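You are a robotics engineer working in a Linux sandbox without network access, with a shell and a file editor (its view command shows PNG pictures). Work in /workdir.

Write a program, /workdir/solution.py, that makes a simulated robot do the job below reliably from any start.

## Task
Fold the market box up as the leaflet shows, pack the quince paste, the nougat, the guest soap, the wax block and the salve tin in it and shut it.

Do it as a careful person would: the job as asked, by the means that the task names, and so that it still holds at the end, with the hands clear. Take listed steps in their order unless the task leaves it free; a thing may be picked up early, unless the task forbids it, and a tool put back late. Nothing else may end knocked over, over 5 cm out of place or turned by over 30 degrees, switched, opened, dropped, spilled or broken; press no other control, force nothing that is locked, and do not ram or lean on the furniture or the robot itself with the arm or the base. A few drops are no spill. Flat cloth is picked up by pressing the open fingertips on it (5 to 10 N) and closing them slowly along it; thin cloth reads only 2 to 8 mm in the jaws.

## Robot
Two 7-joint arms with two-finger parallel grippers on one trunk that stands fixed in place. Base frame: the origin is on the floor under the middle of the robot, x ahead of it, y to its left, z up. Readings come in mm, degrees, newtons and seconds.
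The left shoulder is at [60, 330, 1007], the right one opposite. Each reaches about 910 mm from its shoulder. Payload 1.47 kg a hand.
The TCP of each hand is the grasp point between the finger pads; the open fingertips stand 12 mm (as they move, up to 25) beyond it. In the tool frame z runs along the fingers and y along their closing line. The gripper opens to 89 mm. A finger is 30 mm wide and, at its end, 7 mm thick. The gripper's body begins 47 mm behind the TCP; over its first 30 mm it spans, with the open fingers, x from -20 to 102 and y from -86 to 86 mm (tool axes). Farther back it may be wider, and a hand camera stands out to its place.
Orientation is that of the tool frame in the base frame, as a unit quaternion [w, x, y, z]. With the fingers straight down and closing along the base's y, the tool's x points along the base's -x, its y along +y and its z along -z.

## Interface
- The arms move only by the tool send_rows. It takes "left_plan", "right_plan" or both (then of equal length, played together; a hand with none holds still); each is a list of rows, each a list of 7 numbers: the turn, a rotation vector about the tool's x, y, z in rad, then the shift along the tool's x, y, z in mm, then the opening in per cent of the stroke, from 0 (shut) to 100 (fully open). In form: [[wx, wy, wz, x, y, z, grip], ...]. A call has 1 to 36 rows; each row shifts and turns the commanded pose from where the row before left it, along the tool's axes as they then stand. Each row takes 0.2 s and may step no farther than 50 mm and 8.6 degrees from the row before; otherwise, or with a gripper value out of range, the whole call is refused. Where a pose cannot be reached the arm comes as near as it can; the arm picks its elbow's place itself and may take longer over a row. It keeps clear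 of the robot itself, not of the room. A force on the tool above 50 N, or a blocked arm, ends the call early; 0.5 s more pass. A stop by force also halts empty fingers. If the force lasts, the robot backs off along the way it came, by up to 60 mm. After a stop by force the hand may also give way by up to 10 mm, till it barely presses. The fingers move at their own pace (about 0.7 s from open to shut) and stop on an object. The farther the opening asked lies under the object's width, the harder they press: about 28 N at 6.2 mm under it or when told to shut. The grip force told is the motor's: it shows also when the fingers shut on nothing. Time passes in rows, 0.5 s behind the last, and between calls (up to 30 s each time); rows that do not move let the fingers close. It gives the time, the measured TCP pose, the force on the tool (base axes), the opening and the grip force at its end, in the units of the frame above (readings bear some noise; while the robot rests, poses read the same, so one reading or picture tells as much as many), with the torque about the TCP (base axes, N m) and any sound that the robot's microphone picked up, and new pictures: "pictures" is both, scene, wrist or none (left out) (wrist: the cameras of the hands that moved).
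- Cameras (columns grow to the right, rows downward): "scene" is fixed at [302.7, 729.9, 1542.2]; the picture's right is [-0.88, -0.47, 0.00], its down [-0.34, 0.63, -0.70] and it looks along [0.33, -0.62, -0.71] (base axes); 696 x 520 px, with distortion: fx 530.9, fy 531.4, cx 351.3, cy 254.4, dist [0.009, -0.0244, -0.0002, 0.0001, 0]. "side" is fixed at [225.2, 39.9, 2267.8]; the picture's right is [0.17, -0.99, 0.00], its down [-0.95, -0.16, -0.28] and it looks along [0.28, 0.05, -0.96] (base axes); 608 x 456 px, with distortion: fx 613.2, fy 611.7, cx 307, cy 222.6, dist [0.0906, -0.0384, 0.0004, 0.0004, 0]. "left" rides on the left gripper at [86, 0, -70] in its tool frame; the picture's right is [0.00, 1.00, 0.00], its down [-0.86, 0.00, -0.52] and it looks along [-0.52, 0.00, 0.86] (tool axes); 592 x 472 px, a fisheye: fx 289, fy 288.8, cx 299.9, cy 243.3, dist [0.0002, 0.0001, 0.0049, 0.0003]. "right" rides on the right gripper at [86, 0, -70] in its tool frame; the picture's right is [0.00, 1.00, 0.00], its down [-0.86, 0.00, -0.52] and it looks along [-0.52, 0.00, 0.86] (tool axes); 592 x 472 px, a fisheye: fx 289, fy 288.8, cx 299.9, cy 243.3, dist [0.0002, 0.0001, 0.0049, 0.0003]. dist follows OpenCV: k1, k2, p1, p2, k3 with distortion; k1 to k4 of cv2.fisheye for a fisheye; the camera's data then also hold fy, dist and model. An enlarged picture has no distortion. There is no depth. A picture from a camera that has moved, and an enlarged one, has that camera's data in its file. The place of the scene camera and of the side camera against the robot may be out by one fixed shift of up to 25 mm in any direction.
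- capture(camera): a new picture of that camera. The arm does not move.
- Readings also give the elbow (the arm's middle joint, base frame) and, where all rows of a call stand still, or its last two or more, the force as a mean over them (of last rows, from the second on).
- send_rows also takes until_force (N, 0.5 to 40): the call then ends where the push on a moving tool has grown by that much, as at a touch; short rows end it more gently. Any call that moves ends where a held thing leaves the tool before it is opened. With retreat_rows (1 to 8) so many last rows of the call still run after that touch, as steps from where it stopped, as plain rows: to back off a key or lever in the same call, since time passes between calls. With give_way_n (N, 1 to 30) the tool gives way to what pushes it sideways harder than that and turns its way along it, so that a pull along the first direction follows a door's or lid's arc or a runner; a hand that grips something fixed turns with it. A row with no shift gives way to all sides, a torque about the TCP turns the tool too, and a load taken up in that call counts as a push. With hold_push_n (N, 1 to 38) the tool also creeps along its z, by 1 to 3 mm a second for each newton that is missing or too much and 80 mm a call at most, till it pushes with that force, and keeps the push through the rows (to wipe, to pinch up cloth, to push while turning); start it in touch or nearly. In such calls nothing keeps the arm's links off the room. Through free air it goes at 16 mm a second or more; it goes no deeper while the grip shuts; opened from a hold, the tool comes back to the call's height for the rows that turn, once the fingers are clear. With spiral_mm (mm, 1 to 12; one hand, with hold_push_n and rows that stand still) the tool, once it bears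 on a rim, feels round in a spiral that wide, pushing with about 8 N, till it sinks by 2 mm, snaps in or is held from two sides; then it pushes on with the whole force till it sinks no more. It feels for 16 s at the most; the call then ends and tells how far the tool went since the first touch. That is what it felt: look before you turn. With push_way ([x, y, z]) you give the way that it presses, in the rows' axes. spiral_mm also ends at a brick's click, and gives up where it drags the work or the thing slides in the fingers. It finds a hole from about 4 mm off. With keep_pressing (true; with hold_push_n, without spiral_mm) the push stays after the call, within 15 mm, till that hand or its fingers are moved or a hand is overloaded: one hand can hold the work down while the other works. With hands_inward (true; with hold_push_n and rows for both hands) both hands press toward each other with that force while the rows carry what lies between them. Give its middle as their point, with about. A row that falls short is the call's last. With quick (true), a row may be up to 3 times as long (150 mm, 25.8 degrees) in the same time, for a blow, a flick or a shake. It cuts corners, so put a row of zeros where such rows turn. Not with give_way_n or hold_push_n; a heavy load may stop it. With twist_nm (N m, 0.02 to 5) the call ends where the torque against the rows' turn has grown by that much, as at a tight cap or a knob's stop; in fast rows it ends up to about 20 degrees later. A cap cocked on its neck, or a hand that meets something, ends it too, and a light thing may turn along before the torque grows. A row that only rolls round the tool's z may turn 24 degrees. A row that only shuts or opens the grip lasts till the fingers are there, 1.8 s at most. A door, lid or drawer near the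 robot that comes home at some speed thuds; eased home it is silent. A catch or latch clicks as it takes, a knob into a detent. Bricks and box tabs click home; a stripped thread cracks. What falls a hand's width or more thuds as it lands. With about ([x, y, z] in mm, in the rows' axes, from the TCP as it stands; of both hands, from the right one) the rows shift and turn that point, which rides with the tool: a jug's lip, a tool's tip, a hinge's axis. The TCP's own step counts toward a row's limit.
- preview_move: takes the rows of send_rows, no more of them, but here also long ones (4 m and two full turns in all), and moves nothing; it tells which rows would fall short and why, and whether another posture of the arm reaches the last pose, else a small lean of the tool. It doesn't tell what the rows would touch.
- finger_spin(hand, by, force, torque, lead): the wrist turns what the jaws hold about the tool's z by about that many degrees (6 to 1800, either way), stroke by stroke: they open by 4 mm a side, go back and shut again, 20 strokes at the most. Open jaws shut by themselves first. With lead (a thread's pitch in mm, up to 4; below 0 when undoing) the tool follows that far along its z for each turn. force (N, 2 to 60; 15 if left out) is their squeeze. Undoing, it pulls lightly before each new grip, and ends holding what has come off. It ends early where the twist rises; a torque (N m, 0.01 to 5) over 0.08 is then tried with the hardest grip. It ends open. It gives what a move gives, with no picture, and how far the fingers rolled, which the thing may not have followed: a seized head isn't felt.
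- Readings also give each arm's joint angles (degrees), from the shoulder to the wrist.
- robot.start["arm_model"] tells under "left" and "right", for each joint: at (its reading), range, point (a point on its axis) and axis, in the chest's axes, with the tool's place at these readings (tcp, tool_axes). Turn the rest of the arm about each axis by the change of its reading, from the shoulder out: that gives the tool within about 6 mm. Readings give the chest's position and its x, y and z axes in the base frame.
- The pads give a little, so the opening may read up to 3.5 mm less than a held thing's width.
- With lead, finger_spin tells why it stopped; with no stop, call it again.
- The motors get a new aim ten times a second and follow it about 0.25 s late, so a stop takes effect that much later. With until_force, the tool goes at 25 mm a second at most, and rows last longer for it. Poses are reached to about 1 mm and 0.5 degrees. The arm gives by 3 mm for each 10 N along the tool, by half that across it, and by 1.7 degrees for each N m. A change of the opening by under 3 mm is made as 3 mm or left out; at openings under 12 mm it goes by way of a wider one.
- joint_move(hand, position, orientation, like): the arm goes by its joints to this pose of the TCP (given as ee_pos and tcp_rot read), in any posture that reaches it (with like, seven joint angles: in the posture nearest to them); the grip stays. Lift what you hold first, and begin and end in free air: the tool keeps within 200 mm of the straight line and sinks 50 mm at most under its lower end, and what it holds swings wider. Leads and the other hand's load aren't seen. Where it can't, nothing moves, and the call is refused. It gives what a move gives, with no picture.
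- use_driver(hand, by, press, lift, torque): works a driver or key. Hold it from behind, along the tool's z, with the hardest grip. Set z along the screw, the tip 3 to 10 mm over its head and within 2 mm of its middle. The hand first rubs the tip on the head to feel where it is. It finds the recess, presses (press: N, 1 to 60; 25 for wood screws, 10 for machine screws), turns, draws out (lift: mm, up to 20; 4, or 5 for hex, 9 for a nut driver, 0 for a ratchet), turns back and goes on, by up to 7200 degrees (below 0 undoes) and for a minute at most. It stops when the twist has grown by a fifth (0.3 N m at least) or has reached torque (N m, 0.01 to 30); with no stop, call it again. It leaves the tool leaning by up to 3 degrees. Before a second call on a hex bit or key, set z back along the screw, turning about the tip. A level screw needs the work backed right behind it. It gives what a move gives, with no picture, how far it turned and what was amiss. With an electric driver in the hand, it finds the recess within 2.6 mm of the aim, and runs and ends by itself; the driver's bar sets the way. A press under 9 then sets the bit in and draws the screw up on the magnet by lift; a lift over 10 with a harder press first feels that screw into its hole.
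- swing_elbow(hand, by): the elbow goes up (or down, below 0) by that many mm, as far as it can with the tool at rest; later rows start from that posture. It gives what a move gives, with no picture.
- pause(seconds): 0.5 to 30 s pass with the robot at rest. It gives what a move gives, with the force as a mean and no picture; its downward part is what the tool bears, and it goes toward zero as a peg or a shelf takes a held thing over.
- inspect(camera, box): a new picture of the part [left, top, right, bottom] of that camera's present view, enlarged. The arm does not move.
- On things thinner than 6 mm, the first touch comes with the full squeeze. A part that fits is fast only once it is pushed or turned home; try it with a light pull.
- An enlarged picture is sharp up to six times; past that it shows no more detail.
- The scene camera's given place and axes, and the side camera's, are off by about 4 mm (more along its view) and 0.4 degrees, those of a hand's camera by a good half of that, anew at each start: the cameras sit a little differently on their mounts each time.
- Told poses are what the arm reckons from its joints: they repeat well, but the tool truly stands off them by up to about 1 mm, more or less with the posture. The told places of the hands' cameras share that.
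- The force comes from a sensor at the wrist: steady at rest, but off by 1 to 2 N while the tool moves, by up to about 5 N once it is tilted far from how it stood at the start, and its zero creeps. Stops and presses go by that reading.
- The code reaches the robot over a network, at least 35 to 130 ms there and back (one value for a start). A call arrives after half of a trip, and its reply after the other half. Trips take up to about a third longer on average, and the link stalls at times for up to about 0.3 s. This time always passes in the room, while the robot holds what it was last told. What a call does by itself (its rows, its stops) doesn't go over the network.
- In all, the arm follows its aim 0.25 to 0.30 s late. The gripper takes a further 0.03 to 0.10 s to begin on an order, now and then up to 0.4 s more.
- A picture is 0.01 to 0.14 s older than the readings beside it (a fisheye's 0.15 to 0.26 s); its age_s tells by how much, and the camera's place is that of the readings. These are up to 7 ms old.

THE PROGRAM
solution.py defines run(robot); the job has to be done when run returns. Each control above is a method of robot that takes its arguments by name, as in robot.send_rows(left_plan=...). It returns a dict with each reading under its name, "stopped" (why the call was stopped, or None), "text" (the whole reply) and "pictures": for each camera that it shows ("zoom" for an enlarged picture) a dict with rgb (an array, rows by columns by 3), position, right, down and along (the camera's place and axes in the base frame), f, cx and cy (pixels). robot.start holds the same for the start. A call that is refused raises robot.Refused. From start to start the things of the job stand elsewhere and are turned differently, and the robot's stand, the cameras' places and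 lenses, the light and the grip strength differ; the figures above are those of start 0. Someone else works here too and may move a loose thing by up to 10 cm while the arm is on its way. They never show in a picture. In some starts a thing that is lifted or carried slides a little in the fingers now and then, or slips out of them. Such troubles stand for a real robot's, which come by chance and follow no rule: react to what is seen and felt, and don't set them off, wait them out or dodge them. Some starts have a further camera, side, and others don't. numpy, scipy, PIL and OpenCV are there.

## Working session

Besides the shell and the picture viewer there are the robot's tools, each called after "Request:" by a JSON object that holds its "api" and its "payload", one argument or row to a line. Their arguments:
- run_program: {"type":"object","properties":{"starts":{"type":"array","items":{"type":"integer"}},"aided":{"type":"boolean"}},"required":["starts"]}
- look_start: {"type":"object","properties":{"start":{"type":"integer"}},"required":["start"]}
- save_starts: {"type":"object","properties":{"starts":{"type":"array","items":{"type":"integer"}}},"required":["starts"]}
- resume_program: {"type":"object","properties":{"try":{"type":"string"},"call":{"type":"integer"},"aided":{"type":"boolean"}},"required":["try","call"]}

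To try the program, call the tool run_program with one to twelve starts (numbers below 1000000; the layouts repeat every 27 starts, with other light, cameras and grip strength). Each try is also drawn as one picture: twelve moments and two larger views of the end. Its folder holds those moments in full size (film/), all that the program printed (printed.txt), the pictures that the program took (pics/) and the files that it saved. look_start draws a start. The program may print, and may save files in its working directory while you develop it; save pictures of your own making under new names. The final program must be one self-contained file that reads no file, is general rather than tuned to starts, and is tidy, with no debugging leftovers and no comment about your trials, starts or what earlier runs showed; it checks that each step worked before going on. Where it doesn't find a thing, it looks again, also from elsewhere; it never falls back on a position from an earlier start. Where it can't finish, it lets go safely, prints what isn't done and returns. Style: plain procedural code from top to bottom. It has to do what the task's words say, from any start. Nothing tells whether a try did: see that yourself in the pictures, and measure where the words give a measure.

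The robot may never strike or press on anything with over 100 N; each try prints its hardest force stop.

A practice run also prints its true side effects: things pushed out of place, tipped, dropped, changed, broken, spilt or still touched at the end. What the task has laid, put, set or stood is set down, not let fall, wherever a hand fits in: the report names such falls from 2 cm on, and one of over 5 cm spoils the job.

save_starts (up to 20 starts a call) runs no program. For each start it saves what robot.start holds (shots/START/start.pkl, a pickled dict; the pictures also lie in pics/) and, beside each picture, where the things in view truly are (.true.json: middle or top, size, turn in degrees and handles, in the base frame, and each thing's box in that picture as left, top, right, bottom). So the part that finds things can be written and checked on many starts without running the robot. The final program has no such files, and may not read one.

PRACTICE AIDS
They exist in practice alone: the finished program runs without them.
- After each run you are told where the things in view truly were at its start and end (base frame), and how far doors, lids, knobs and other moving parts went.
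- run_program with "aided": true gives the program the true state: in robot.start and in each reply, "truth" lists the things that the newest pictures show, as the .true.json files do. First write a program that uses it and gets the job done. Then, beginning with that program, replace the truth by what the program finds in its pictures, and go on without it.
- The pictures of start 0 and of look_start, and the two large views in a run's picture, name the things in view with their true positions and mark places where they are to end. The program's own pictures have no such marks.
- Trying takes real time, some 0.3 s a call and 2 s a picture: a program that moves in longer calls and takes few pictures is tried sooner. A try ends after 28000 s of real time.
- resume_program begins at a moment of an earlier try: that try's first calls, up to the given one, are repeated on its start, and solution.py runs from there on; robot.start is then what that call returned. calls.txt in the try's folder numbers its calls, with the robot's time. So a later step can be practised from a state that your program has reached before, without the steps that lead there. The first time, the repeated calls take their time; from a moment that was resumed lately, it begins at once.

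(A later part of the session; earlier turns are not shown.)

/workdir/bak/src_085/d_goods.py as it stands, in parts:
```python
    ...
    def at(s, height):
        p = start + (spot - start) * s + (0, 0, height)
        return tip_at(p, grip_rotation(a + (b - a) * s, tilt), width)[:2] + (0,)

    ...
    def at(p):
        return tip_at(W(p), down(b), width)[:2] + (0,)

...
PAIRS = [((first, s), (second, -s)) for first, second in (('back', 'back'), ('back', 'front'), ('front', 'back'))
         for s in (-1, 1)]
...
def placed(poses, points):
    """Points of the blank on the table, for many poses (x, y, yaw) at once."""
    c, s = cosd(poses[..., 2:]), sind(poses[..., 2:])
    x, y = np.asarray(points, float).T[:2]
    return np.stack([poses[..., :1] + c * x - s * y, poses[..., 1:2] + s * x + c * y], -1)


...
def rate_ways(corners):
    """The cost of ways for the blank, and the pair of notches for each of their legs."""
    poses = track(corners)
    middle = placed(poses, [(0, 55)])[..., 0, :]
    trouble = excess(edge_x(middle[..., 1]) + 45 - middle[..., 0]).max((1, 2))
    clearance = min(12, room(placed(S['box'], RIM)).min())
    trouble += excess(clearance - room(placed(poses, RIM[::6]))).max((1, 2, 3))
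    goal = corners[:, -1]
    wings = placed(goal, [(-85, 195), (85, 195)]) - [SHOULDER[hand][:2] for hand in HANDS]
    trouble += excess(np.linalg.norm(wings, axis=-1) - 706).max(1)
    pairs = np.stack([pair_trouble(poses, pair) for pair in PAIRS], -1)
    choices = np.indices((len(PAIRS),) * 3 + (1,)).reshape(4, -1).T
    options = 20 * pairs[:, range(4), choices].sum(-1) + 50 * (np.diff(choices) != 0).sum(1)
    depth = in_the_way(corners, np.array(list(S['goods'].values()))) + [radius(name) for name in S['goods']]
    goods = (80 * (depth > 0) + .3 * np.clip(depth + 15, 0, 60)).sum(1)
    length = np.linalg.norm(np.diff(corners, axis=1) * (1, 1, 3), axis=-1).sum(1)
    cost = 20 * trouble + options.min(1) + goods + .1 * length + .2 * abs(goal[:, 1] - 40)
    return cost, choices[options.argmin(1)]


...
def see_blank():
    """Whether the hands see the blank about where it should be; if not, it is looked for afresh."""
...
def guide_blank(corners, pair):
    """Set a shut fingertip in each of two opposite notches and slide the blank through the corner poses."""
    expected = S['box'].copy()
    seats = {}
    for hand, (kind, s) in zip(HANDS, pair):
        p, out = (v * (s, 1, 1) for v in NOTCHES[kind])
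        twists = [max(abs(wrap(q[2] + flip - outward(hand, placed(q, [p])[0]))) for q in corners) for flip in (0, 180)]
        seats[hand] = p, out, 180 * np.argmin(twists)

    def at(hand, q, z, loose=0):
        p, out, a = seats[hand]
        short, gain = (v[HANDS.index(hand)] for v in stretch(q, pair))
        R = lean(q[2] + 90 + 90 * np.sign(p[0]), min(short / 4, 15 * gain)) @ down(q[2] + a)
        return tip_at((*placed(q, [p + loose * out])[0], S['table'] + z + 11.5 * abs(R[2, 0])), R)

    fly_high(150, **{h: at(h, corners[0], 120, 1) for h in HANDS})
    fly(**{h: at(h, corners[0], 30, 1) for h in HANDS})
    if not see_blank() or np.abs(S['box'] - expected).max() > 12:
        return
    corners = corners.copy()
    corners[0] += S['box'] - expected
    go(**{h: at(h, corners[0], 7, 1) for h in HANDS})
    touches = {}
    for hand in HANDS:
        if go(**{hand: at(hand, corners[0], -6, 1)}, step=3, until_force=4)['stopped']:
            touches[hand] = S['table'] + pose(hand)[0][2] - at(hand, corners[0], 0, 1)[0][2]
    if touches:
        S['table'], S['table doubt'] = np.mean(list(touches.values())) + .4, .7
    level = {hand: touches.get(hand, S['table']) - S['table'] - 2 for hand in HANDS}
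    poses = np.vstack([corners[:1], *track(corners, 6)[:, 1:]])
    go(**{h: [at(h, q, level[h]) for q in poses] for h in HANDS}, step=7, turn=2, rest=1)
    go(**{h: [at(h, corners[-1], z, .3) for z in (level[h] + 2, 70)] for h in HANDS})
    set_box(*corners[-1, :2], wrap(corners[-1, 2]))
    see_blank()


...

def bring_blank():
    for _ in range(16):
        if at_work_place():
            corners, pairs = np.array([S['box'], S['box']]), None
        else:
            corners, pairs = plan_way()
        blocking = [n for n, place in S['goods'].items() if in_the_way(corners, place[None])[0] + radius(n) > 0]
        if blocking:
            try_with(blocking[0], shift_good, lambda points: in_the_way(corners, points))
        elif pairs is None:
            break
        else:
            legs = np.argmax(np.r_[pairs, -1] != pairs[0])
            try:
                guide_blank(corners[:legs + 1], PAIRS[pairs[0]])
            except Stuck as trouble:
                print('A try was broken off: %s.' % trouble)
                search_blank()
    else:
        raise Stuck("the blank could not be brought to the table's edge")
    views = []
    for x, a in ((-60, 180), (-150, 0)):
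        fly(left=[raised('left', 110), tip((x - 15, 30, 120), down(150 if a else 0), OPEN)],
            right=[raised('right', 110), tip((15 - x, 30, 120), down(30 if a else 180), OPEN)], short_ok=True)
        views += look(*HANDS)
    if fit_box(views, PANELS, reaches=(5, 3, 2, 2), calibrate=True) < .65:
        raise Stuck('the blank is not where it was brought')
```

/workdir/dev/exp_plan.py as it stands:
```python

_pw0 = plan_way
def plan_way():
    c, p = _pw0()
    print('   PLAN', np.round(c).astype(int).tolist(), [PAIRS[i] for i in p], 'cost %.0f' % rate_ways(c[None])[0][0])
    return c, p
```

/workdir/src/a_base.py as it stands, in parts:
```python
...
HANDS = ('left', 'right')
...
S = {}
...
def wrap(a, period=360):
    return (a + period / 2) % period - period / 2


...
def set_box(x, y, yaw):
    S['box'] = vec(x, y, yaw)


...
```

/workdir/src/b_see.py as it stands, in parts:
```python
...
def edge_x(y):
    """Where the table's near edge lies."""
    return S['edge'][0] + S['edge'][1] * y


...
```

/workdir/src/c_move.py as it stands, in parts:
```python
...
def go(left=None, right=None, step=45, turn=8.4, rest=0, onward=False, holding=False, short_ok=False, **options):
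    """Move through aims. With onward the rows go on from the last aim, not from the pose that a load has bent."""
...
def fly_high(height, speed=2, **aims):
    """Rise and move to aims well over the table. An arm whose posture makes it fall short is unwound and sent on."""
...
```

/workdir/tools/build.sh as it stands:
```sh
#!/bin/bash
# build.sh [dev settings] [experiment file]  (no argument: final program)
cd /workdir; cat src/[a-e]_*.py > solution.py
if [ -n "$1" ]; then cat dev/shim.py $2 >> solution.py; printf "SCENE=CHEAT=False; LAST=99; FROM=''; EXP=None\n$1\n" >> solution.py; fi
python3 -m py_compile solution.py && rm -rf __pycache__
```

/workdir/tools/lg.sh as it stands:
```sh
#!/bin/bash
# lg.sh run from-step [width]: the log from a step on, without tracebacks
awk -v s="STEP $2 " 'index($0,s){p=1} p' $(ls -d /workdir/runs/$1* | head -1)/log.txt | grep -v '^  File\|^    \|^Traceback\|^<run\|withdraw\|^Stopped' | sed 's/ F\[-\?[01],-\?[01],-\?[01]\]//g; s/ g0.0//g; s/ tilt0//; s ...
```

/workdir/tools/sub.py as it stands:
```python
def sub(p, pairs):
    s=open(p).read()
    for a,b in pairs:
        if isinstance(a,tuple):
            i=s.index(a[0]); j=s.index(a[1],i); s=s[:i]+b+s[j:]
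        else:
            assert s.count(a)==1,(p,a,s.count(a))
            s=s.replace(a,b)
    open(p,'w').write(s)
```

```bash
cd /workdir && python3 - <<'E'
import sys; sys.path.insert(0,'tools')
from sub import sub
sub('src/d_goods.py', [
("""    fly_high(150, **{h: at(h, corners[0], 120, 1) for h in HANDS})
""","""    def level(hand, q):
        x, y = placed(q, [seats[hand][0]])[0]
        return touches.get(hand, S['table']) - S['table'] - np.interp(edge_x(y) - x, [18, 26], [2, 10])

    fly_high(150, **{h: at(h, corners[0], 120, 1) for h in HANDS})
"""),
("""    level = {hand: touches.get(hand, S['table']) - S['table'] - 2 for hand in HANDS}
""",""),
("at(h, q, level[h])","at(h, q, level(h, q))"),
("""    go(**{h: [at(h, corners[-1], z, .3) for z in (level[h] + 2, 70)] for h in HANDS})
    set_box(*corners[-1, :2], wrap(corners[-1, 2]))
    see_blank()
""","""    goal = corners[-1]
    go(**{h: [at(h, goal, z, .3) for z in (level(h, goal) + 2, 70)] for h in HANDS})
    set_box(*goal[:2], wrap(goal[2]))
    see_blank()
    way, missing = (np.linalg.norm((*(goal - q)[:2], 3 * wrap(goal[2] - q[2]))) for q in (corners[0], S['box']))
    S['slips'][PAIRS.index(pair)] += missing > max(12, way / 2)
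"""),
('''    """Set a shut fingertip in each of two opposite notches and slide the blank through the corner poses."""
''','''    """Set a shut fingertip in each of two opposite notches and slide the blank through the corner poses.

    Beyond the table's edge a finger reaches deeper, so that the overhanging card cannot dip under it.
    A pair of notches that the blank has not followed is noted, to be avoided.
    """
'''),
("""    options = 20 * pairs[:, range(4), choices].sum(-1) + 50 * (np.diff(choices) != 0).sum(1)
""","""    options = 20 * pairs[:, range(4), choices].sum(-1) + 50 * (np.diff(choices) != 0).sum(1)
    options += 60 * S['slips'][choices[:, 0]] ** 2
"""),
("""def bring_blank():
    for _ in range(16):
""","""def bring_blank():
    S['slips'] = np.zeros(len(PAIRS))
    for _ in range(20):
"""),
])
E
tools/build.sh "SCENE=False; LAST=1" dev/exp_plan.py; cat tools/dry.py | head -60; ls shots | tr '\n' ' '
```

```text
# dry run of the whole program on a mock robot with a pseudo-inverse arm: catches Python errors, refused rows, joint limits
exec(open('/workdir/tools/dv.py').read())
D=pickle.load(open('/workdir/view/surveys.pkl','rb'))
class Mock:
    class Refused(Exception): pass
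    def __init__(s,k):
        s.start=pickle.load(open(f'/workdir/shots/{k}/start.pkl','rb')); s.r={a:b for a,b in s.start.items() if a!='pictures'}; s.n=0; s.worst={}; s.jm=[]
        s.M={h:{a:np.array(b,float) for a,b in m.items()} for h,m in s.start['arm_model'].items() if h in HANDS}; s.chest=vec(*s.start['chest position']); s.off={}
        for h in HANDS: s.off[h]=0; s.off[h]=pose(h,s.r)[0]-s.fk(h,s.r[h+'_joint angles'])[0]
    def fk(s,h,q):
        m=s.M[h]; R=np.eye(3); t=s.chest+s.off[h]; P=[]; A=[]
        for a,p,d in zip(m['axis'],m['point'],np.radians(q-m['at'])):
            P.append(R@p+t); A.append(R@a); Q=cv2.Rodrigues(a*d)[0]; t=t+R@(p-Q@p); R=R@Q
        return R@m['tcp']+t,R@m['tool_axes'].T,np.array(P),np.array(A)
    def ik(s,h,q,p,R,it=8,like=None):
        q=np.array(q,float); lo,hi=s.M[h]['range'].T
        for _ in range(it):
            a,B,P,A=s.fk(h,q); e=np.r_[(p-a)/1000,cv2.Rodrigues(R@B.T)[0].ravel()*.3]
            if like is None and np.linalg.norm(e)<1e-4: break
            J=np.vstack([np.cross(A,(a-P)/1000).T,A.T*.3]); w=np.ones(7)
            for _ in range(2):
                Jw=J*w; G=Jw.T@np.linalg.inv(Jw@Jw.T+.012**2*np.eye(6)); d=np.degrees(G@e)
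                if like is not None: n=np.linalg.svd(J)[2][-1]; d+=.5*n*(n@(like-q))
                d*=min(1,15/np.abs(d).max()); bad=(q+d>hi)|(q+d<lo)
                if not bad.any(): break
                w[bad]=0
            q=np.clip(q+d,lo,hi)
        a,B,P,A=s.fk(h,q)
        return q,np.linalg.norm(p-a)+np.degrees(np.linalg.norm(cv2.Rodrigues(R@B.T)[0])),P[3]
    def reply(s,**k): s.n+=1; return dict(s.r,stopped=None,text='heard: click, click',**k)
    def pause(s,seconds): s.r['t']+=seconds; return s.reply()
    def capture(s,camera): return dict(stopped=None,text='',pictures=s.start['pictures'])
    def who(s):
        f=sys._getframe(2)
        while f.f_code.co_name in('go','fly','call','send_rows','note','unwind','<listcomp>'): f=f.f_back
        return f.f_code.co_name
    def note(s,h,q,miss):
        for k,v,bad in (('J1',abs(q[0]),abs(q[0])>135),('J5',abs(q[4]),abs(q[4])>130),('J2',abs(q[1]),abs(q[1])>105),('J4',q[3],q[3]>174),('J6',-q[5],q[5]<-5),('J7',abs(q[6]),abs(q[6])>172),('MISS',miss,miss>2)):
            if bad: key=s.who()+h[0].upper(); d=s.worst.setdefault(key,{}); d[k]=max(d.get(k,-999),round(v))
    def put(s,h,q,p,R):
        w=Rotation.from_matrix(R).as_quat(); s.r[h+'_ee_pos']=p; s.r[h+'_tcp_rot']=[w[3],*w[:3]]; s.r[h+'_joint angles']=q
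    def joint_move(s,hand,position,orientation,like):
        w,x,y,z=orientation; R=Rotation.from_quat([x,y,z,w]).as_matrix(); p=vec(*position); q0=vec(*s.r[hand+'_joint angles']); p0=pose(hand,s.r)[0]
        q,miss,_=s.ik(hand,like,p,R,40,vec(*like)); q,miss,_=s.ik(hand,q,p,R)
        pts=np.array([s.fk(hand,q0+(q-q0)*u)[0] for u in np.linspace(0,1,11)]); u=np.clip((pts-p0)@(p-p0)/((p-p0)@(p-p0)+1e-6),0,1)
        dev=np.linalg.norm(pts-p0-u[:,None]*(p-p0),axis=1).max(); sink=min(p[2],p0[2])-pts[:,2].min()
        if 90<dev<200 and sink<50: s.jm.append('%s%s dev%d sink%d'%(s.who(),hand[0].upper(),dev,sink))
        if miss>1 or dev>200 or sink>50: raise s.Refused('no way')
        s.put(hand,q,p,R); s.r['t']+=2; s.moves=getattr(s,'moves',0)+1; return s.reply()
    def send_rows(s,left_plan=None,right_plan=None,quick=False,**o):
        assert set(o)<={'until_force','hold_push_n','keep_pressing','push_way','pictures'},o
        k=3 if quick else 1
        for h,pl in zip(HANDS,(left_plan,right_plan)):
            if pl is None: continue
            assert 1<=len(pl)<=36; p,R=pose(h,s.r); n=len(pl); q=s.r[h+'_joint angles']
            for w in pl:
                assert np.linalg.norm(w[3:6])<=50*k and np.degrees(np.linalg.norm(w[:3]))<=8.6*k and 0<=w[6]<=100,w
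                p0,R0=p,R
                for u in (.5,1) if quick or np.linalg.norm(w[3:6])>25 else (1,):
                    p=p0+R0@w[3:6]*u; R=R0@cv2.Rodrigues(np.array(w[:3])*u)[0]; q,miss,_=s.ik(h,q,p,R)
0 1 10 109 11 12 13 136 14 15 16 163 17 18 19 2 20 21 22 23 24 25 26 27 28 29 3 30 31 32 33 34 35 36 37 38 39 4 5 55 6 7 8 82 9 
```

Request:
{"api": "run_program", "payload": {
  "starts": [209,236],
  "aided": true
}}

```text
start 209: the program ran to its end; ended at 147 s after 92 calls; force stops 0; side effects: none; picture: runs/087_start209/film.png
truly, at the start (base frame, mm): market box middle [619.0, -78.0, 741.0], turned 4.0 degrees; quince paste middle [655.0, -290.0, 750.0], turned -158.0 degrees; market box inside top [619.0, -76.0, 742.0], turned 4.0 degrees; nougat middle [726.0, -388.0, 750.0], turned 97.0 degrees; guest soap middle [780.0, -294.0, 750.0], turned -112.0 degrees; wax block middle [674.0, 285.0, 750.0], turned 173.0 degrees; salve tin middle [833.0, 276.0, 750.0], turned 157.0 degrees
truly, at the end (base frame, mm): market box middle [526.0, -1.0, 742.0], turned -89.0 degrees; quince paste middle [621.0, -320.0, 750.0], turned -176.0 degrees; market box inside top [528.0, -1.0, 743.0], turned -89.0 degrees; nougat middle [726.0, -388.0, 750.0], turned 97.0 degrees; guest soap middle [780.0, -294.0, 750.0], turned -112.0 degrees; wax block middle [678.0, 327.0, 750.0], turned 176.0 degrees; salve tin middle [833.0, 276.0, 750.0], turned 157.0 degrees; market box right front ear middle [432.0, -115.0, 742.0], turned to 1.1 degrees (shut 90.0, open 0.0); market box left front ear middle [427.0, 108.0, 740.0], turned to -3.8 degrees (shut 90.0, open 0.0); market box left side middle [524.0, 110.0, 742.0], turned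 to -2.4 degrees (shut 90.0, open 0.0); market box right side middle [529.0, -113.0, 741.0], turned to 0.5 degrees (shut 90.0, open 0.0); market box left back ear middle [619.0, 112.0, 743.0], turned to 1.2 degrees (shut 90.0, open 0.0); market box right back ear middle [624.0, -110.0, 741.0], turned to -0.2 degrees (shut 90.0, open 0.0); market box front wall middle [430.0, -4.0, 742.0], turned to 0.1 degrees (shut 90.0, open 0.0); market box wall top middle [402.0, -4.0, 742.0], turned to 0.1 degrees (shut 90.0, open 0.0); market box inner wall middle [374.0, -5.0, 742.0], turned to 0.0 degrees (shut 90.0, open 0.0)
truly, parts that move: market box inner wall turns from 90 (shut) to 0 (open) degrees: -0 at the start, -0 to 0.1 on the way, 0 at the end; market box wall top turns from 90 (shut) to 0 (open) degrees: -0 at the start, -0 to 0.2 on the way, 0.1 at the end; market box lid flap turns from 90 (shut) to 0 (open) degrees: 0 at the start, 0 to 0.2 on the way, 0.2 at the end; market box front wall turns from 90 (shut) to 0 (open) degrees: -0 at the start, -0 to 1.2 on the way, 0.1 at the end; market box lid turns from 90 (shut) to 0 (open) degrees: 0 at the start, -0.5 to 0.2 on the way, 0.2 at the end; market box left front ear turns from 90 (shut) to 0 (open) degrees: -0 at the start, -15.7 to -0 on the way, -3.8 at the end; market box left side turns from 90 (shut) to 0 (open) degrees: -0 at the start, -5.9 to -0 on the way, -2.4 at the end; market box right lid wing turns from 90 (shut) to 0 (open) degrees: 0 at the start, 0 to 0.5 on the way, 0.5 at the end
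The box is folded, packed and shut.
wall 424 sim 147

start 236: the program ran to its end; ended at 164 s after 98 calls; force stops 0; side effects: none; picture: runs/087_start236/film.png
truly, at the start (base frame, mm): market box middle [619.0, -78.0, 741.0], turned 4.0 degrees; quince paste middle [655.0, -290.0, 750.0], turned -158.0 degrees; market box inside top [619.0, -76.0, 742.0], turned 4.0 degrees; nougat middle [726.0, -388.0, 750.0], turned 97.0 degrees; guest soap middle [780.0, -294.0, 750.0], turned -112.0 degrees; wax block middle [674.0, 285.0, 750.0], turned 173.0 degrees; salve tin middle [833.0, 276.0, 750.0], turned 157.0 degrees; market box left front ear middle [515.0, -183.0, 741.0], turned to -0.0 degrees (shut 90.0, open 0.0); market box inner wall middle [630.0, -229.0, 741.0], turned to -0.0 degrees (shut 90.0, open 0.0); market box wall top middle [628.0, -202.0, 741.0], turned to -0.0 degrees (shut 90.0, open 0.0); market box front wall middle [626.0, -174.0, 741.0], turned to -0.0 degrees (shut 90.0, open 0.0); market box left side middle [508.0, -86.0, 741.0], turned to -0.0 degrees (shut 90.0, open 0.0); market box right front ear middle [737.0, -166.0, 741.0], turned to -0.0 degrees (shut 90.0, open 0.0); market box left back ear middle [501.0, 9.0, 741.0], turned to 0.0 degrees (shut 90.0, open 0.0); market box back wall middle [612.0, 18.0, 741.0], turned to -0.0 degrees (shut 90.0, open 0.0); market box right side middle [730.0, -70.0, 741.0], turned to -0.0 degrees (shut 90.0, open 0.0)
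truly, at the end (base frame, mm): market box middle [520.0, -5.0, 742.0], turned -87.0 degrees; quince paste middle [616.0, -320.0, 750.0], turned -176.0 degrees; market box inside top [522.0, -5.0, 743.0], turned -87.0 degrees; nougat middle [726.0, -388.0, 750.0], turned 97.0 degrees; guest soap middle [780.0, -294.0, 750.0], turned -112.0 degrees; wax block middle [674.0, 285.0, 750.0], turned 173.0 degrees; salve tin middle [833.0, 276.0, 750.0], turned 157.0 degrees; market box right front ear middle [429.0, -121.0, 742.0], turned to 0.9 degrees (shut 90.0, open 0.0); market box left front ear middle [418.0, 101.0, 741.0], turned to -1.0 degrees (shut 90.0, open 0.0); market box right side middle [526.0, -117.0, 741.0], turned to 0.5 degrees (shut 90.0, open 0.0); market box left side middle [515.0, 106.0, 742.0], turned to -2.4 degrees (shut 90.0, open 0.0); market box left back ear middle [610.0, 111.0, 743.0], turned to 1.2 degrees (shut 90.0, open 0.0); market box right back ear middle [621.0, -112.0, 741.0], turned to -0.2 degrees (shut 90.0, open 0.0); market box front wall middle [424.0, -10.0, 742.0], turned to -0.0 degrees (shut 90.0, open 0.0); market box wall top middle [396.0, -11.0, 742.0], turned to -0.1 degrees (shut 90.0, open 0.0); market box inner wall middle [369.0, -13.0, 742.0], turned to 0.0 degrees (shut 90.0, open 0.0)
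truly, parts that move: market box left front ear turns from 90 (shut) to 0 (open) degrees: -0 at the start, -9.7 to -0 on the way, -1 at the end; market box inner wall turns from 90 (shut) to 0 (open) degrees: -0 at the start, -0 to 0.1 on the way, 0 at the end; market box wall top turns from 90 (shut) to 0 (open) degrees: -0 at the start, -0.1 to 0.2 on the way, -0.1 at the end; market box front wall turns from 90 (shut) to 0 (open) degrees: -0 at the start, -0 to 0.9 on the way, -0 at the end; market box left side turns from 90 (shut) to 0 (open) degrees: -0 at the start, -16.4 to -0 on the way, -2.4 at the end; market box right front ear turns from 90 (shut) to 0 (open) degrees: -0 at the start, -0 to 0.9 on the way, 0.9 at the end; market box left back ear turns from 90 (shut) to 0 (open) degrees: 0 at the start, 0 to 1.7 on the way, 1.2 at the end; market box back wall turns from 90 (shut) to 0 (open) degrees: -0 at the start, -1.9 to -0 on the way, -0.2 at the end
The box is folded, packed and shut.
wall 490 sim 164
```

```bash
cd /workdir && for s in 209 236; do bash tools/lg.sh 087_start$s 0 200 | grep "edge\|PLAN\|fit\|guide_blank" | grep -v "touch\|,30\]\|,2[89]\]\|,31\]\|,[67][0-9]\]" | sed "s/[(']//g" | cut -c1-170 | head -30; done
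```

```text
   fit find_blank L1 0.88 [619.1, -74.9, 4.3] z738.5 moved [-0.6, 2.1, 0.0] err0.4,3.1,0.3) 
   edge [ 5.11e+02 -2.00e-03] wa[673, 287, 25] err-1.4,2.0,2) z750 sa[832, 278, 0] err-1.2,2.0,-7) z750 tilt0 qu[656, -288, 21] err0.8,2.3,-1) z750 tilt0 no[726, -386, 98
   PLAN [[619, -75, 4], [631, -18, -8], [529, -130, -52], [547, 4, -90], [525, 4, -90]] [back, 1), front, -1)), back, -1), front, 1)), back, -1), back, 1)), back, -1), ba
   PLAN [[619, -75, 4], [606, -14, -17], [524, -77, -56], [547, 0, -90], [525, 0, -90]] [back, 1), front, -1)), back, -1), front, 1)), back, -1), back, 1)), back, -1), ba
   PLAN [[619, -75, 4], [605, -16, -18], [536, -61, -60], [547, -4, -90], [525, -4, -90]] [back, 1), front, -1)), back, -1), front, 1)), back, -1), back, 1)), back, -1), 
   fit see_blank L6 0.91 [618.0, -77.1, 3.9] z738.5 moved [-1.1, -2.2, -0.3] err-0.9,0.9,-0.1) 
#35 51s guide_blank L[137,138,9] R[-108,-144,7] 
#38 59s guide_blank L[154,139,3] F[-3,0,6] R[-153,-28,-11] 
   fit see_blank L7 0.74 [609.4, -38.8, -11.4] z740.1 moved [4.1, -22.9, 6.3] err1.3,0.5,-0.4) tilt1 lfe=-4/0 ls=-5/0
   PLAN [[609, -39, -11], [606, -6, -18], [539, -127, -54], [547, 3, -90], [525, 3, -90]] [back, 1), front, -1)), back, -1), front, 1)), back, -1), back, 1)), back, -1), 
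   fit see_blank L8 0.86 [609.9, -39.2, -11.4] z740.1 moved [0.6, -0.5, 0.1] err2.0,0.1,-0.4) tilt1 lfe=-4/0
#46 67s guide_blank L[136,138,8] R[-108,-145,6] 
#48 71s guide_blank R[-108,-144,-6] 
#49 74s guide_blank L[126,148,2] F[0,-2,4] R[-127,-93,-10] 
   fit see_blank L9 0.81 [612.7, -8.9, -16.8] z740.6 moved [7.1, -2.9, 1.2] err1.6,0.6,0.2) tilt1 lfe=-4/0
   PLAN [[613, -9, -17], [559, -34, -38], [519, -53, -53], [547, 4, -90], [525, 4, -90]] [back, -1), front, 1)), back, -1), front, 1)), back, -1), back, 1)), back, -1), b
   fit see_blank L10 0.74 [610.6, -8.7, -17.0] z740.6 moved [-2.1, 0.2, -0.2] err-0.5,0.2,-0.0) tilt1 ls=-4/0
#62 89s guide_blank L[-136,138,8] R[109,-144,8] 
#65 101s guide_blank L[-95,111,0] F[-2,3,5] R[-74,-240,-11] 
#66 102s guide_blank L[-95,111,0] F[-2,3,5] R[-74,-240,-11] 
   fit see_blank L11 0.66 [522.0, -48.2, -50.9] z739.8 moved [3.0, 5.1, 2.3] err-0.6,0.5,0.1) 
   PLAN [[522, -48, -51], [530, -27, -64], [544, 1, -87], [547, 4, -90], [525, 4, -90]] [back, -1), back, 1)), back, -1), back, 1)), back, -1), back, 1)), back, -1), back
   fit see_blank L12 1.00 [523.9, -50.9, -50.4] z739.8 moved [1.9, -2.7, 0.5] err2.7,0.3,0.6) 
#75 114s guide_blank L[-136,138,7] R[136,138,9] 
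#78 125s guide_blank L[-48,223,0] F[1,2,4] R[144,67,2] F[2,2,6] 
#79 126s guide_blank L[-52,218,0] F[1,2,4] R[139,62,1] F[1,2,6] 
   fit see_blank L13 0.97 [526.4, -3.7, -88.4] z739.7 moved [1.4, -8.1, 1.5] err2.7,0.4,0.6) tilt1 
   fit bring_blank L15 0.95 [526.9, -1.4, -88.7] z739.6 moved [0.5, 2.3, -0.3] err0.5,0.9,0.3) tilt1 lfe=-4/0
   fit find_blank L1 0.99 [617.7, -80.1, 4.2] z740.2 moved [-0.7, -2.7, -0.2] err-1.4,-2.0,0.2) 
   edge [ 5.09e+02 -2.00e-03] wa[672, 282, 23] err-1.6,-3.0,0) z750 sa[831, 272, -3] err-2.2,-3.5,5) z750 tilt0 qu[654, -293, 22] err-0.6,-2.7,-0) z750 tilt0 no[725, -391
   PLAN [[618, -80, 4], [610, -39, -14], [518, -106, -52], [545, -10, -90], [523, -10, -90]] [back, 1), front, -1)), back, -1), front, 1)), back, -1), back, 1)), back, -1
   PLAN [[618, -80, 4], [603, -39, -18], [532, -101, -48], [545, 0, -90], [523, 0, -90]] [back, 1), front, -1)), back, -1), front, 1)), back, -1), back, 1)), back, -1), b
   fit see_blank L4 0.87 [618.4, -78.3, 4.6] z740.2 moved [0.6, 1.8, 0.4] err-0.6,-0.2,0.6) 
#24 40s guide_blank L[136,138,9] R[-108,-145,6] 
#27 48s guide_blank L[152,118,3] F[-3,2,6] R[-157,-48,-8] F[0,-1,4] 
   fit see_blank L5 0.15 [600.3, -55.1, -20.6] z740.2 moved [-2.6, -16.6, -2.9] err-12.2,2.2,-12.6) ls=-4/0
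   fit find_blank L7 0.99 [611.2, -61.9, -8.4] z740.2 moved [0.6, -0.2, 0.1] err-0.4,-3.0,-0.4) 
   PLAN [[611, -62, -8], [608, -40, -15], [524, -127, -44], [545, 7, -90], [523, 7, -90]] [back, 1), front, -1)), back, -1), front, 1)), back, -1), back, 1)), back, -1), 
   fit see_blank L8 0.79 [611.0, -59.6, -8.1] z740.2 moved [-0.2, 2.3, 0.3] err-1.0,-0.7,-0.1) 
#43 69s guide_blank L[136,136,10] R[-108,-145,7] 
#45 73s guide_blank R[-109,-144,-6] 
#46 76s guide_blank L[133,134,3] F[-2,0,4] R[-124,-105,-9] 
   fit see_blank L9 0.69 [606.6, -47.7, -12.4] z740.8 moved [-1.4, -8.2, 3.1] err-1.4,-0.0,0.6) tilt1 ls=-4/0
   PLAN [[607, -48, -12], [584, -60, -22], [534, -117, -40], [545, -9, -90], [523, -9, -90]] [back, -1), front, 1)), back, -1), front, 1)), back, -1), back, 1)), back, -1
   fit see_blank L10 0.89 [608.5, -48.1, -11.8] z740.8 moved [1.8, -0.4, 0.5] err0.5,0.0,1.2) tilt1 ls=-4/0
#57 88s guide_blank L[-136,137,7] R[108,-145,7] 
#60 99s guide_blank L[-104,93,0] F[-1,4,6] R[-36,-252,-1] F[2,2,5] 
   fit see_blank L11 0.83 [535.6, -110.6, -37.6] z739.9 moved [2.0, 6.7, 2.8] err0.3,0.7,0.4) 
   PLAN [[536, -111, -38], [518, -99, -45], [512, -25, -80], [545, -10, -90], [523, -10, -90]] [back, -1), back, 1)), back, -1), back, 1)), back, -1), back, 1)), back, -1
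   fit see_blank L12 0.94 [535.4, -110.8, -37.8] z739.9 moved [-0.3, -0.2, -0.1] err0.2,0.3,0.2) 
#70 111s guide_blank L[-136,137,7] R[136,139,12] 
#73 122s guide_blank L[-37,258,2] F[-5,-1,10] R[121,71,2] F[-2,0,7] 
#74 125s guide_blank L[-40,254,2] F[2,1,7] R[110,58,2] F[2,2,5] 
   fit see_blank L13 0.80 [518.5, -25.9, -83.0] z739.9 moved [-4.5, -15.9, 6.9] err0.9,-0.6,-0.0) 
   PLAN [[519, -26, -83], [531, -4, -87], [538, 3, -89], [545, 10, -90], [523, 10, -90]] [back, -1), back, 1)), back, -1), back, 1)), back, -1), back, 1)), back, -1), bac
   fit see_blank L14 1.00 [519.1, -22.9, -83.1] z739.9 moved [0.6, 3.1, -0.1] err-2.1,0.4,-0.1) 
#82 134s guide_blank L[-137,138,8] R[136,138,8] 
#85 143s guide_blank L[-139,155,0] F[-1,2,4] R[105,126,1] F[0,2,5] 
```

```bash
cd /workdir && diff bak/src_085/d_goods.py src/d_goods.py; for f in a_base b_see c_move e_fold; do cmp bak/src_085/$f.py src/$f.py; done; tools/build.sh && awk 'length>120' solution.py; python3 tools/dry.py 0 20 2>&1 | tail -5; cp solution.py bak/solution_v6.py; rm -rf bak/src_088; cp -r src bak/src_088; grep -c "shim\|CHEAT" solution.py; ls runs | tail -3
```

```text
431a432
>     options += 60 * S['slips'][choices[:, 0]] ** 2
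478c479,483
<     """Set a shut fingertip in each of two opposite notches and slide the blank through the corner poses."""
---
>     """Set a shut fingertip in each of two opposite notches and slide the blank through the corner poses.
> 
>     Beyond the table's edge a finger reaches deeper, so that the overhanging card cannot dip under it.
>     A pair of notches that the blank has not followed is noted, to be avoided.
>     """
491a497,500
>     def level(hand, q):
>         x, y = placed(q, [seats[hand][0]])[0]
>         return touches.get(hand, S['table']) - S['table'] - np.interp(edge_x(y) - x, [18, 26], [2, 10])
> 
505d513
<     level = {hand: touches.get(hand, S['table']) - S['table'] - 2 for hand in HANDS}
507,509c515,518
<     go(**{h: [at(h, q, level[h]) for q in poses] for h in HANDS}, step=7, turn=2, rest=1)
<     go(**{h: [at(h, corners[-1], z, .3) for z in (level[h] + 2, 70)] for h in HANDS})
<     set_box(*corners[-1, :2], wrap(corners[-1, 2]))
---
>     go(**{h: [at(h, q, level(h, q)) for q in poses] for h in HANDS}, step=7, turn=2, rest=1)
>     goal = corners[-1]
>     go(**{h: [at(h, goal, z, .3) for z in (level(h, goal) + 2, 70)] for h in HANDS})
>     set_box(*goal[:2], wrap(goal[2]))
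510a520,521
>     way, missing = (np.linalg.norm((*(goal - q)[:2], 3 * wrap(goal[2] - q[2]))) for q in (corners[0], S['box']))
>     S['slips'][PAIRS.index(pair)] += missing > max(12, way / 2)
519c530,531
<     for _ in range(16):
---
>     S['slips'] = np.zeros(len(PAIRS))
>     for _ in range(20):
0 x407 y40 n 276 t377 jm 5 | 
20 x491 y40 n 310 t404 jm 6 | 
0
086_start209
087_start209
087_start236
```

Request:
{"api": "run_program", "payload": {
  "starts": [221,222,223,224,225,226,227,228,229,230,231,263]
}}

```text
start 221: the program ran to its end; ended at 536 s after 318 calls; force stops 0; side effects: none; picture: runs/088_start221/film.png
truly, at the start (base frame, mm): market box middle [501.0, -54.0, 741.0], turned 16.0 degrees; quince paste middle [456.0, -297.0, 750.0], turned -62.0 degrees; market box inside top [501.0, -53.0, 742.0], turned 16.0 degrees; nougat middle [710.0, -278.0, 750.0], turned 127.0 degrees; guest soap middle [573.0, -356.0, 750.0], turned 30.0 degrees; wax block middle [656.0, 241.0, 750.0], turned -156.0 degrees; salve tin middle [584.0, 390.0, 750.0], turned -83.0 degrees; market box lid flap middle [426.0, 210.0, 741.0], turned to 0.0 degrees (shut 90.0, open 0.0); market box lid middle [450.0, 126.0, 741.0], turned to -0.0 degrees (shut 90.0, open 0.0); market box left lid wing middle [351.0, 102.0, 741.0], turned to 0.0 degrees (shut 90.0, open 0.0); market box right lid wing middle [547.0, 157.0, 741.0], turned to 0.0 degrees (shut 90.0, open 0.0); market box back wall middle [475.0, 38.0, 741.0], turned to -0.0 degrees (shut 90.0, open 0.0); market box left front ear middle [421.0, -178.0, 741.0], turned to -0.0 degrees (shut 90.0, open 0.0); market box left back ear middle [368.0, 7.0, 741.0], turned to 0.0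 degrees (shut 90.0, open 0.0); market box right back ear middle [582.0, 68.0, 741.0], turned to 0.0 degrees (shut 90.0, open 0.0); market box left side middle [394.0, -85.0, 741.0], turned to 0.0 degrees (shut 90.0, open 0.0)
truly, at the end (base frame, mm): market box middle [474.0, -17.0, 741.0], turned 0.0 degrees; quince paste middle [513.0, -46.0, 752.0], turned 180.0 degrees; market box inside top [474.0, -16.0, 742.0], turned 0.0 degrees; nougat middle [435.0, -47.0, 752.0], turned 4.0 degrees; guest soap middle [478.0, 12.0, 752.0], turned -91.0 degrees; wax block middle [430.0, 7.0, 752.0], turned 54.0 degrees; salve tin middle [528.0, 7.0, 752.0], turned -77.0 degrees; market box wall top middle [474.0, -85.0, 792.0], turned to 84.0 degrees (shut 90.0, open 0.0); market box left front ear middle [417.0, -85.0, 767.0], turned to 89.6 degrees (shut 90.0, open 0.0); market box front wall middle [474.0, -88.0, 767.0], turned to 89.5 degrees (shut 90.0, open 0.0); market box inner wall middle [474.0, -82.0, 767.0], turned to 95.1 degrees (shut 90.0, open 0.0); market box lid flap middle [474.0, -78.0, 771.0], turned to 87.9 degrees (shut 90.0, open 0.0); market box right front ear middle [532.0, -85.0, 767.0], turned to 89.6 degrees (shut 90.0, open 0.0); market box back wall middle [474.0, 54.0, 767.0], turned to 87.9 degrees (shut 90.0, open 0.0); market box left back ear middle [415.0, 50.0, 767.0], turned to 90.1 degrees (shut 90.0, open 0.0); market box right back ear middle [533.0, 51.0, 767.0], turned to 90.1 degrees (shut 90.0, open 0.0)
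truly, parts that move: market box lid flap turns from 90 (shut) to 0 (open) degrees: 0 at the start, 0 to 103.5 on the way, 87.9 at the end; market box lid turns from 90 (shut) to 0 (open) degrees: -0 at the start, -0.9 to 91.8 on the way, 91.8 at the end; market box left lid wing turns from 90 (shut) to 0 (open) degrees: 0 at the start, -0.1 to 172 on the way, 92.1 at the end; market box right lid wing turns from 90 (shut) to 0 (open) degrees: 0 at the start, 0 to 172 on the way, 92 at the end; market box back wall turns from 90 (shut) to 0 (open) degrees: -0 at the start, -1.8 to 90.5 on the way, 87.9 at the end; market box left front ear turns from 90 (shut) to 0 (open) degrees: -0 at the start, -8.8 to 170.9 on the way, 89.6 at the end; market box left back ear turns from 90 (shut) to 0 (open) degrees: 0 at the start, -5.3 to 169.4 on the way, 90.1 at the end; market box right back ear turns from 90 (shut) to 0 (open) degrees: 0 at the start, -5 to 170.2 on the way, 90.1 at the end
The box is folded, packed and shut.

start 222: the program ran to its end; ended at 715 s after 467 calls; force stops 0; side effects: none; picture: runs/088_start222/film.png
truly, at the start (base frame, mm): market box middle [656.0, 75.0, 741.0], turned 27.0 degrees; quince paste middle [580.0, -202.0, 750.0], turned -120.0 degrees; market box inside top [656.0, 76.0, 742.0], turned 27.0 degrees; nougat middle [747.0, -216.0, 750.0], turned -113.0 degrees; guest soap middle [660.0, -256.0, 750.0], turned -81.0 degrees; wax block middle [583.0, 445.0, 750.0], turned -109.0 degrees; salve tin middle [841.0, 452.0, 750.0], turned -138.0 degrees; market box left lid wing middle [479.0, 199.0, 741.0], turned to 0.0 degrees (shut 90.0, open 0.0); market box left back ear middle [514.0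, 109.0, 741.0], turned to 0.0 degrees (shut 90.0, open 0.0); market box lid middle [571.0, 242.0, 741.0], turned to 0.0 degrees (shut 90.0, open 0.0); market box lid flap middle [531.0, 319.0, 741.0], turned to 0.0 degrees (shut 90.0, open 0.0); market box back wall middle [613.0, 160.0, 741.0], turned to -0.0 degrees (shut 90.0, open 0.0); market box left side middle [557.0, 24.0, 741.0], turned to -0.0 degrees (shut 90.0, open 0.0); market box right lid wing middle [660.0, 291.0, 741.0], turned to 0.0 degrees (shut 90.0, open 0.0); market box right back ear middle [712.0, 211.0, 741.0], turned to 0.0 degrees (shut 90.0, open 0.0); market box left front ear middle [601.0, -62.0, 741.0], turned to -0.0 degrees (shut 90.0, open 0.0)
truly, at the end (base frame, mm): market box middle [579.0, -16.0, 741.0], turned 0.0 degrees; quince paste middle [617.0, -45.0, 752.0], turned 0.0 degrees; market box inside top [579.0, -14.0, 742.0], turned 0.0 degrees; nougat middle [541.0, -43.0, 752.0], turned -1.0 degrees; guest soap middle [581.0, 13.0, 752.0], turned 89.0 degrees; wax block middle [526.0, 9.0, 752.0], turned -122.0 degrees; salve tin middle [632.0, 8.0, 752.0], turned -148.0 degrees; market box left front ear middle [522.0, -83.0, 766.0], turned to 89.6 degrees (shut 90.0, open 0.0); market box wall top middle [579.0, -84.0, 792.0], turned to 83.8 degrees (shut 90.0, open 0.0); market box front wall middle [579.0, -87.0, 767.0], turned to 89.5 degrees (shut 90.0, open 0.0); market box inner wall middle [579.0, -80.0, 767.0], turned to 95.3 degrees (shut 90.0, open 0.0); market box lid flap middle [579.0, -76.0, 770.0], turned to 87.0 degrees (shut 90.0, open 0.0); market box left back ear middle [521.0, 53.0, 766.0], turned to 89.5 degrees (shut 90.0, open 0.0); market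 box back wall middle [580.0, 56.0, 767.0], turned to 87.6 degrees (shut 90.0, open 0.0); market box right front ear middle [636.0, -84.0, 767.0], turned to 89.6 degrees (shut 90.0, open 0.0); market box left side middle [493.0, -15.0, 767.0], turned to 90.0 degrees (shut 90.0, open 0.0)
truly, parts that move: market box left lid wing turns from 90 (shut) to 0 (open) degrees: 0 at the start, -0.2 to 172 on the way, 92.4 at the end; market box left back ear turns from 90 (shut) to 0 (open) degrees: 0 at the start, -2.8 to 169.5 on the way, 89.5 at the end; market box lid turns from 90 (shut) to 0 (open) degrees: 0 at the start, -0.9 to 92.8 on the way, 92.8 at the end; market box lid flap turns from 90 (shut) to 0 (open) degrees: 0 at the start, 0 to 103.1 on the way, 87 at the end; market box back wall turns from 90 (shut) to 0 (open) degrees: -0 at the start, -1.8 to 90.5 on the way, 87.6 at the end; market box left side turns from 90 (shut) to 0 (open) degrees: -0 at the start, -0.1 to 137.4 on the way, 90 at the end; market box right lid wing turns from 90 (shut) to 0 (open) degrees: 0 at the start, -0.1 to 172 on the way, 92.3 at the end; market box right back ear turns from 90 (shut) to 0 (open) degrees: 0 at the start, -4.9 to 169.3 on the way, 89.7 at the end
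The box is folded, packed and shut.

start 223: the program ran to its end; ended at 520 s after 310 calls; force stops 0; side effects: none; picture: runs/088_start223/film.png
truly, at the start (base frame, mm): market box middle [547.0, -26.0, 741.0], turned 3.0 degrees; quince paste middle [521.0, -247.0, 750.0], turned 78.0 degrees; market box inside top [547.0, -24.0, 742.0], turned 3.0 degrees; nougat middle [488.0, -377.0, 750.0], turned 101.0 degrees; guest soap middle [788.0, -285.0, 750.0], turned 64.0 degrees; wax block middle [562.0, 324.0, 750.0], turned 92.0 degrees; salve tin middle [573.0, 409.0, 750.0], turned -58.0 degrees; market box left front ear middle [440.0, -128.0, 741.0], turned to -0.0 degrees (shut 90.0, open 0.0); market box left lid wing middle [436.0, 160.0, 741.0], turned to 0.0 degrees (shut 90.0, open 0.0); market box left back ear middle [431.0, 64.0, 741.0], turned to 0.0 degrees (shut 90.0, open 0.0); market box inner wall middle [554.0, -177.0, 741.0], turned to -0.0 degrees (shut 90.0, open 0.0); market box wall top middle [553.0, -150.0, 741.0], turned to -0.0 degrees (shut 90.0, open 0.0); market box lid middle [538.0, 162.0, 741.0], turned to 0.0 degrees (shut 90.0, open 0.0); market box front wall middle [551.0, -122.0, 741.0], turned to -0.0 degrees (shut 90.0, open 0.0); market box back wall middle [542.0, 70.0, 741.0], turned to -0.0 degrees (shut 90.0, open 0.0); market box left side middle [435.0, -31.0, 741.0], turned to 0.0 degrees (shut 90.0, open 0.0)
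truly, at the end (base frame, mm): market box middle [526.0, -16.0, 741.0], turned -1.0 degrees; quince paste middle [564.0, -46.0, 752.0], turned 178.0 degrees; market box inside top [526.0, -14.0, 742.0], turned -1.0 degrees; nougat middle [487.0, -48.0, 752.0], turned 1.0 degrees; guest soap middle [527.0, 13.0, 752.0], turned -91.0 degrees; wax block middle [475.0, 9.0, 752.0], turned 118.0 degrees; salve tin middle [579.0, 8.0, 752.0], turned -76.0 degrees; market box wall top middle [525.0, -84.0, 792.0], turned to 83.8 degrees (shut 90.0, open 0.0); market box left front ear middle [468.0, -83.0, 766.0], turned to 89.6 degrees (shut 90.0, open 0.0); market box front wall middle [525.0, -87.0, 767.0], turned to 89.5 degrees (shut 90.0, open 0.0); market box inner wall middle [525.0, -80.0, 767.0], turned to 95.3 degrees (shut 90.0, open 0.0); market box lid flap middle [525.0, -76.0, 770.0], turned to 87.2 degrees (shut 90.0, open 0.0); market box left back ear middle [468.0, 53.0, 766.0], turned to 89.5 degrees (shut 90.0, open 0.0); market box right front ear middle [582.0, -84.0, 767.0], turned to 89.6 degrees (shut 90.0, open 0.0); market box back wall middle [527.0, 56.0, 767.0], turned to 87.6 degrees (shut 90.0, open 0.0); market box right back ear middle [586.0, 51.0, 767.0], turned to 89.6 degrees (shut 90.0, open 0.0)
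truly, parts that move: market box left front ear turns from 90 (shut) to 0 (open) degrees: -0 at the start, -4.6 to 169.5 on the way, 89.6 at the end; market box left lid wing turns from 90 (shut) to 0 (open) degrees: 0 at the start, -0.2 to 172 on the way, 91.6 at the end; market box left back ear turns from 90 (shut) to 0 (open) degrees: 0 at the start, -4.6 to 171.2 on the way, 89.5 at the end; market box inner wall turns from 90 (shut) to 0 (open) degrees: -0 at the start, -0 to 108.3 on the way, 95.3 at the end; market box wall top turns from 90 (shut) to 0 (open) degrees: -0 at the start, -0.1 to 100.1 on the way, 83.8 at the end; market box lid turns from 90 (shut) to 0 (open) degrees: 0 at the start, -0.6 to 92.5 on the way, 92.5 at the end; market box front wall turns from 90 (shut) to 0 (open) degrees: -0 at the start, -0.7 to 91 on the way, 89.5 at the end; market box back wall turns from 90 (shut) to 0 (open) degrees: -0 at the start, -1.7 to 90.5 on the way, 87.6 at the end
The box is folded, packed and shut.

start 224: the program ran to its end; ended at 581 s after 344 calls; force stops 0; side effects: none; picture: runs/088_start224/film.png
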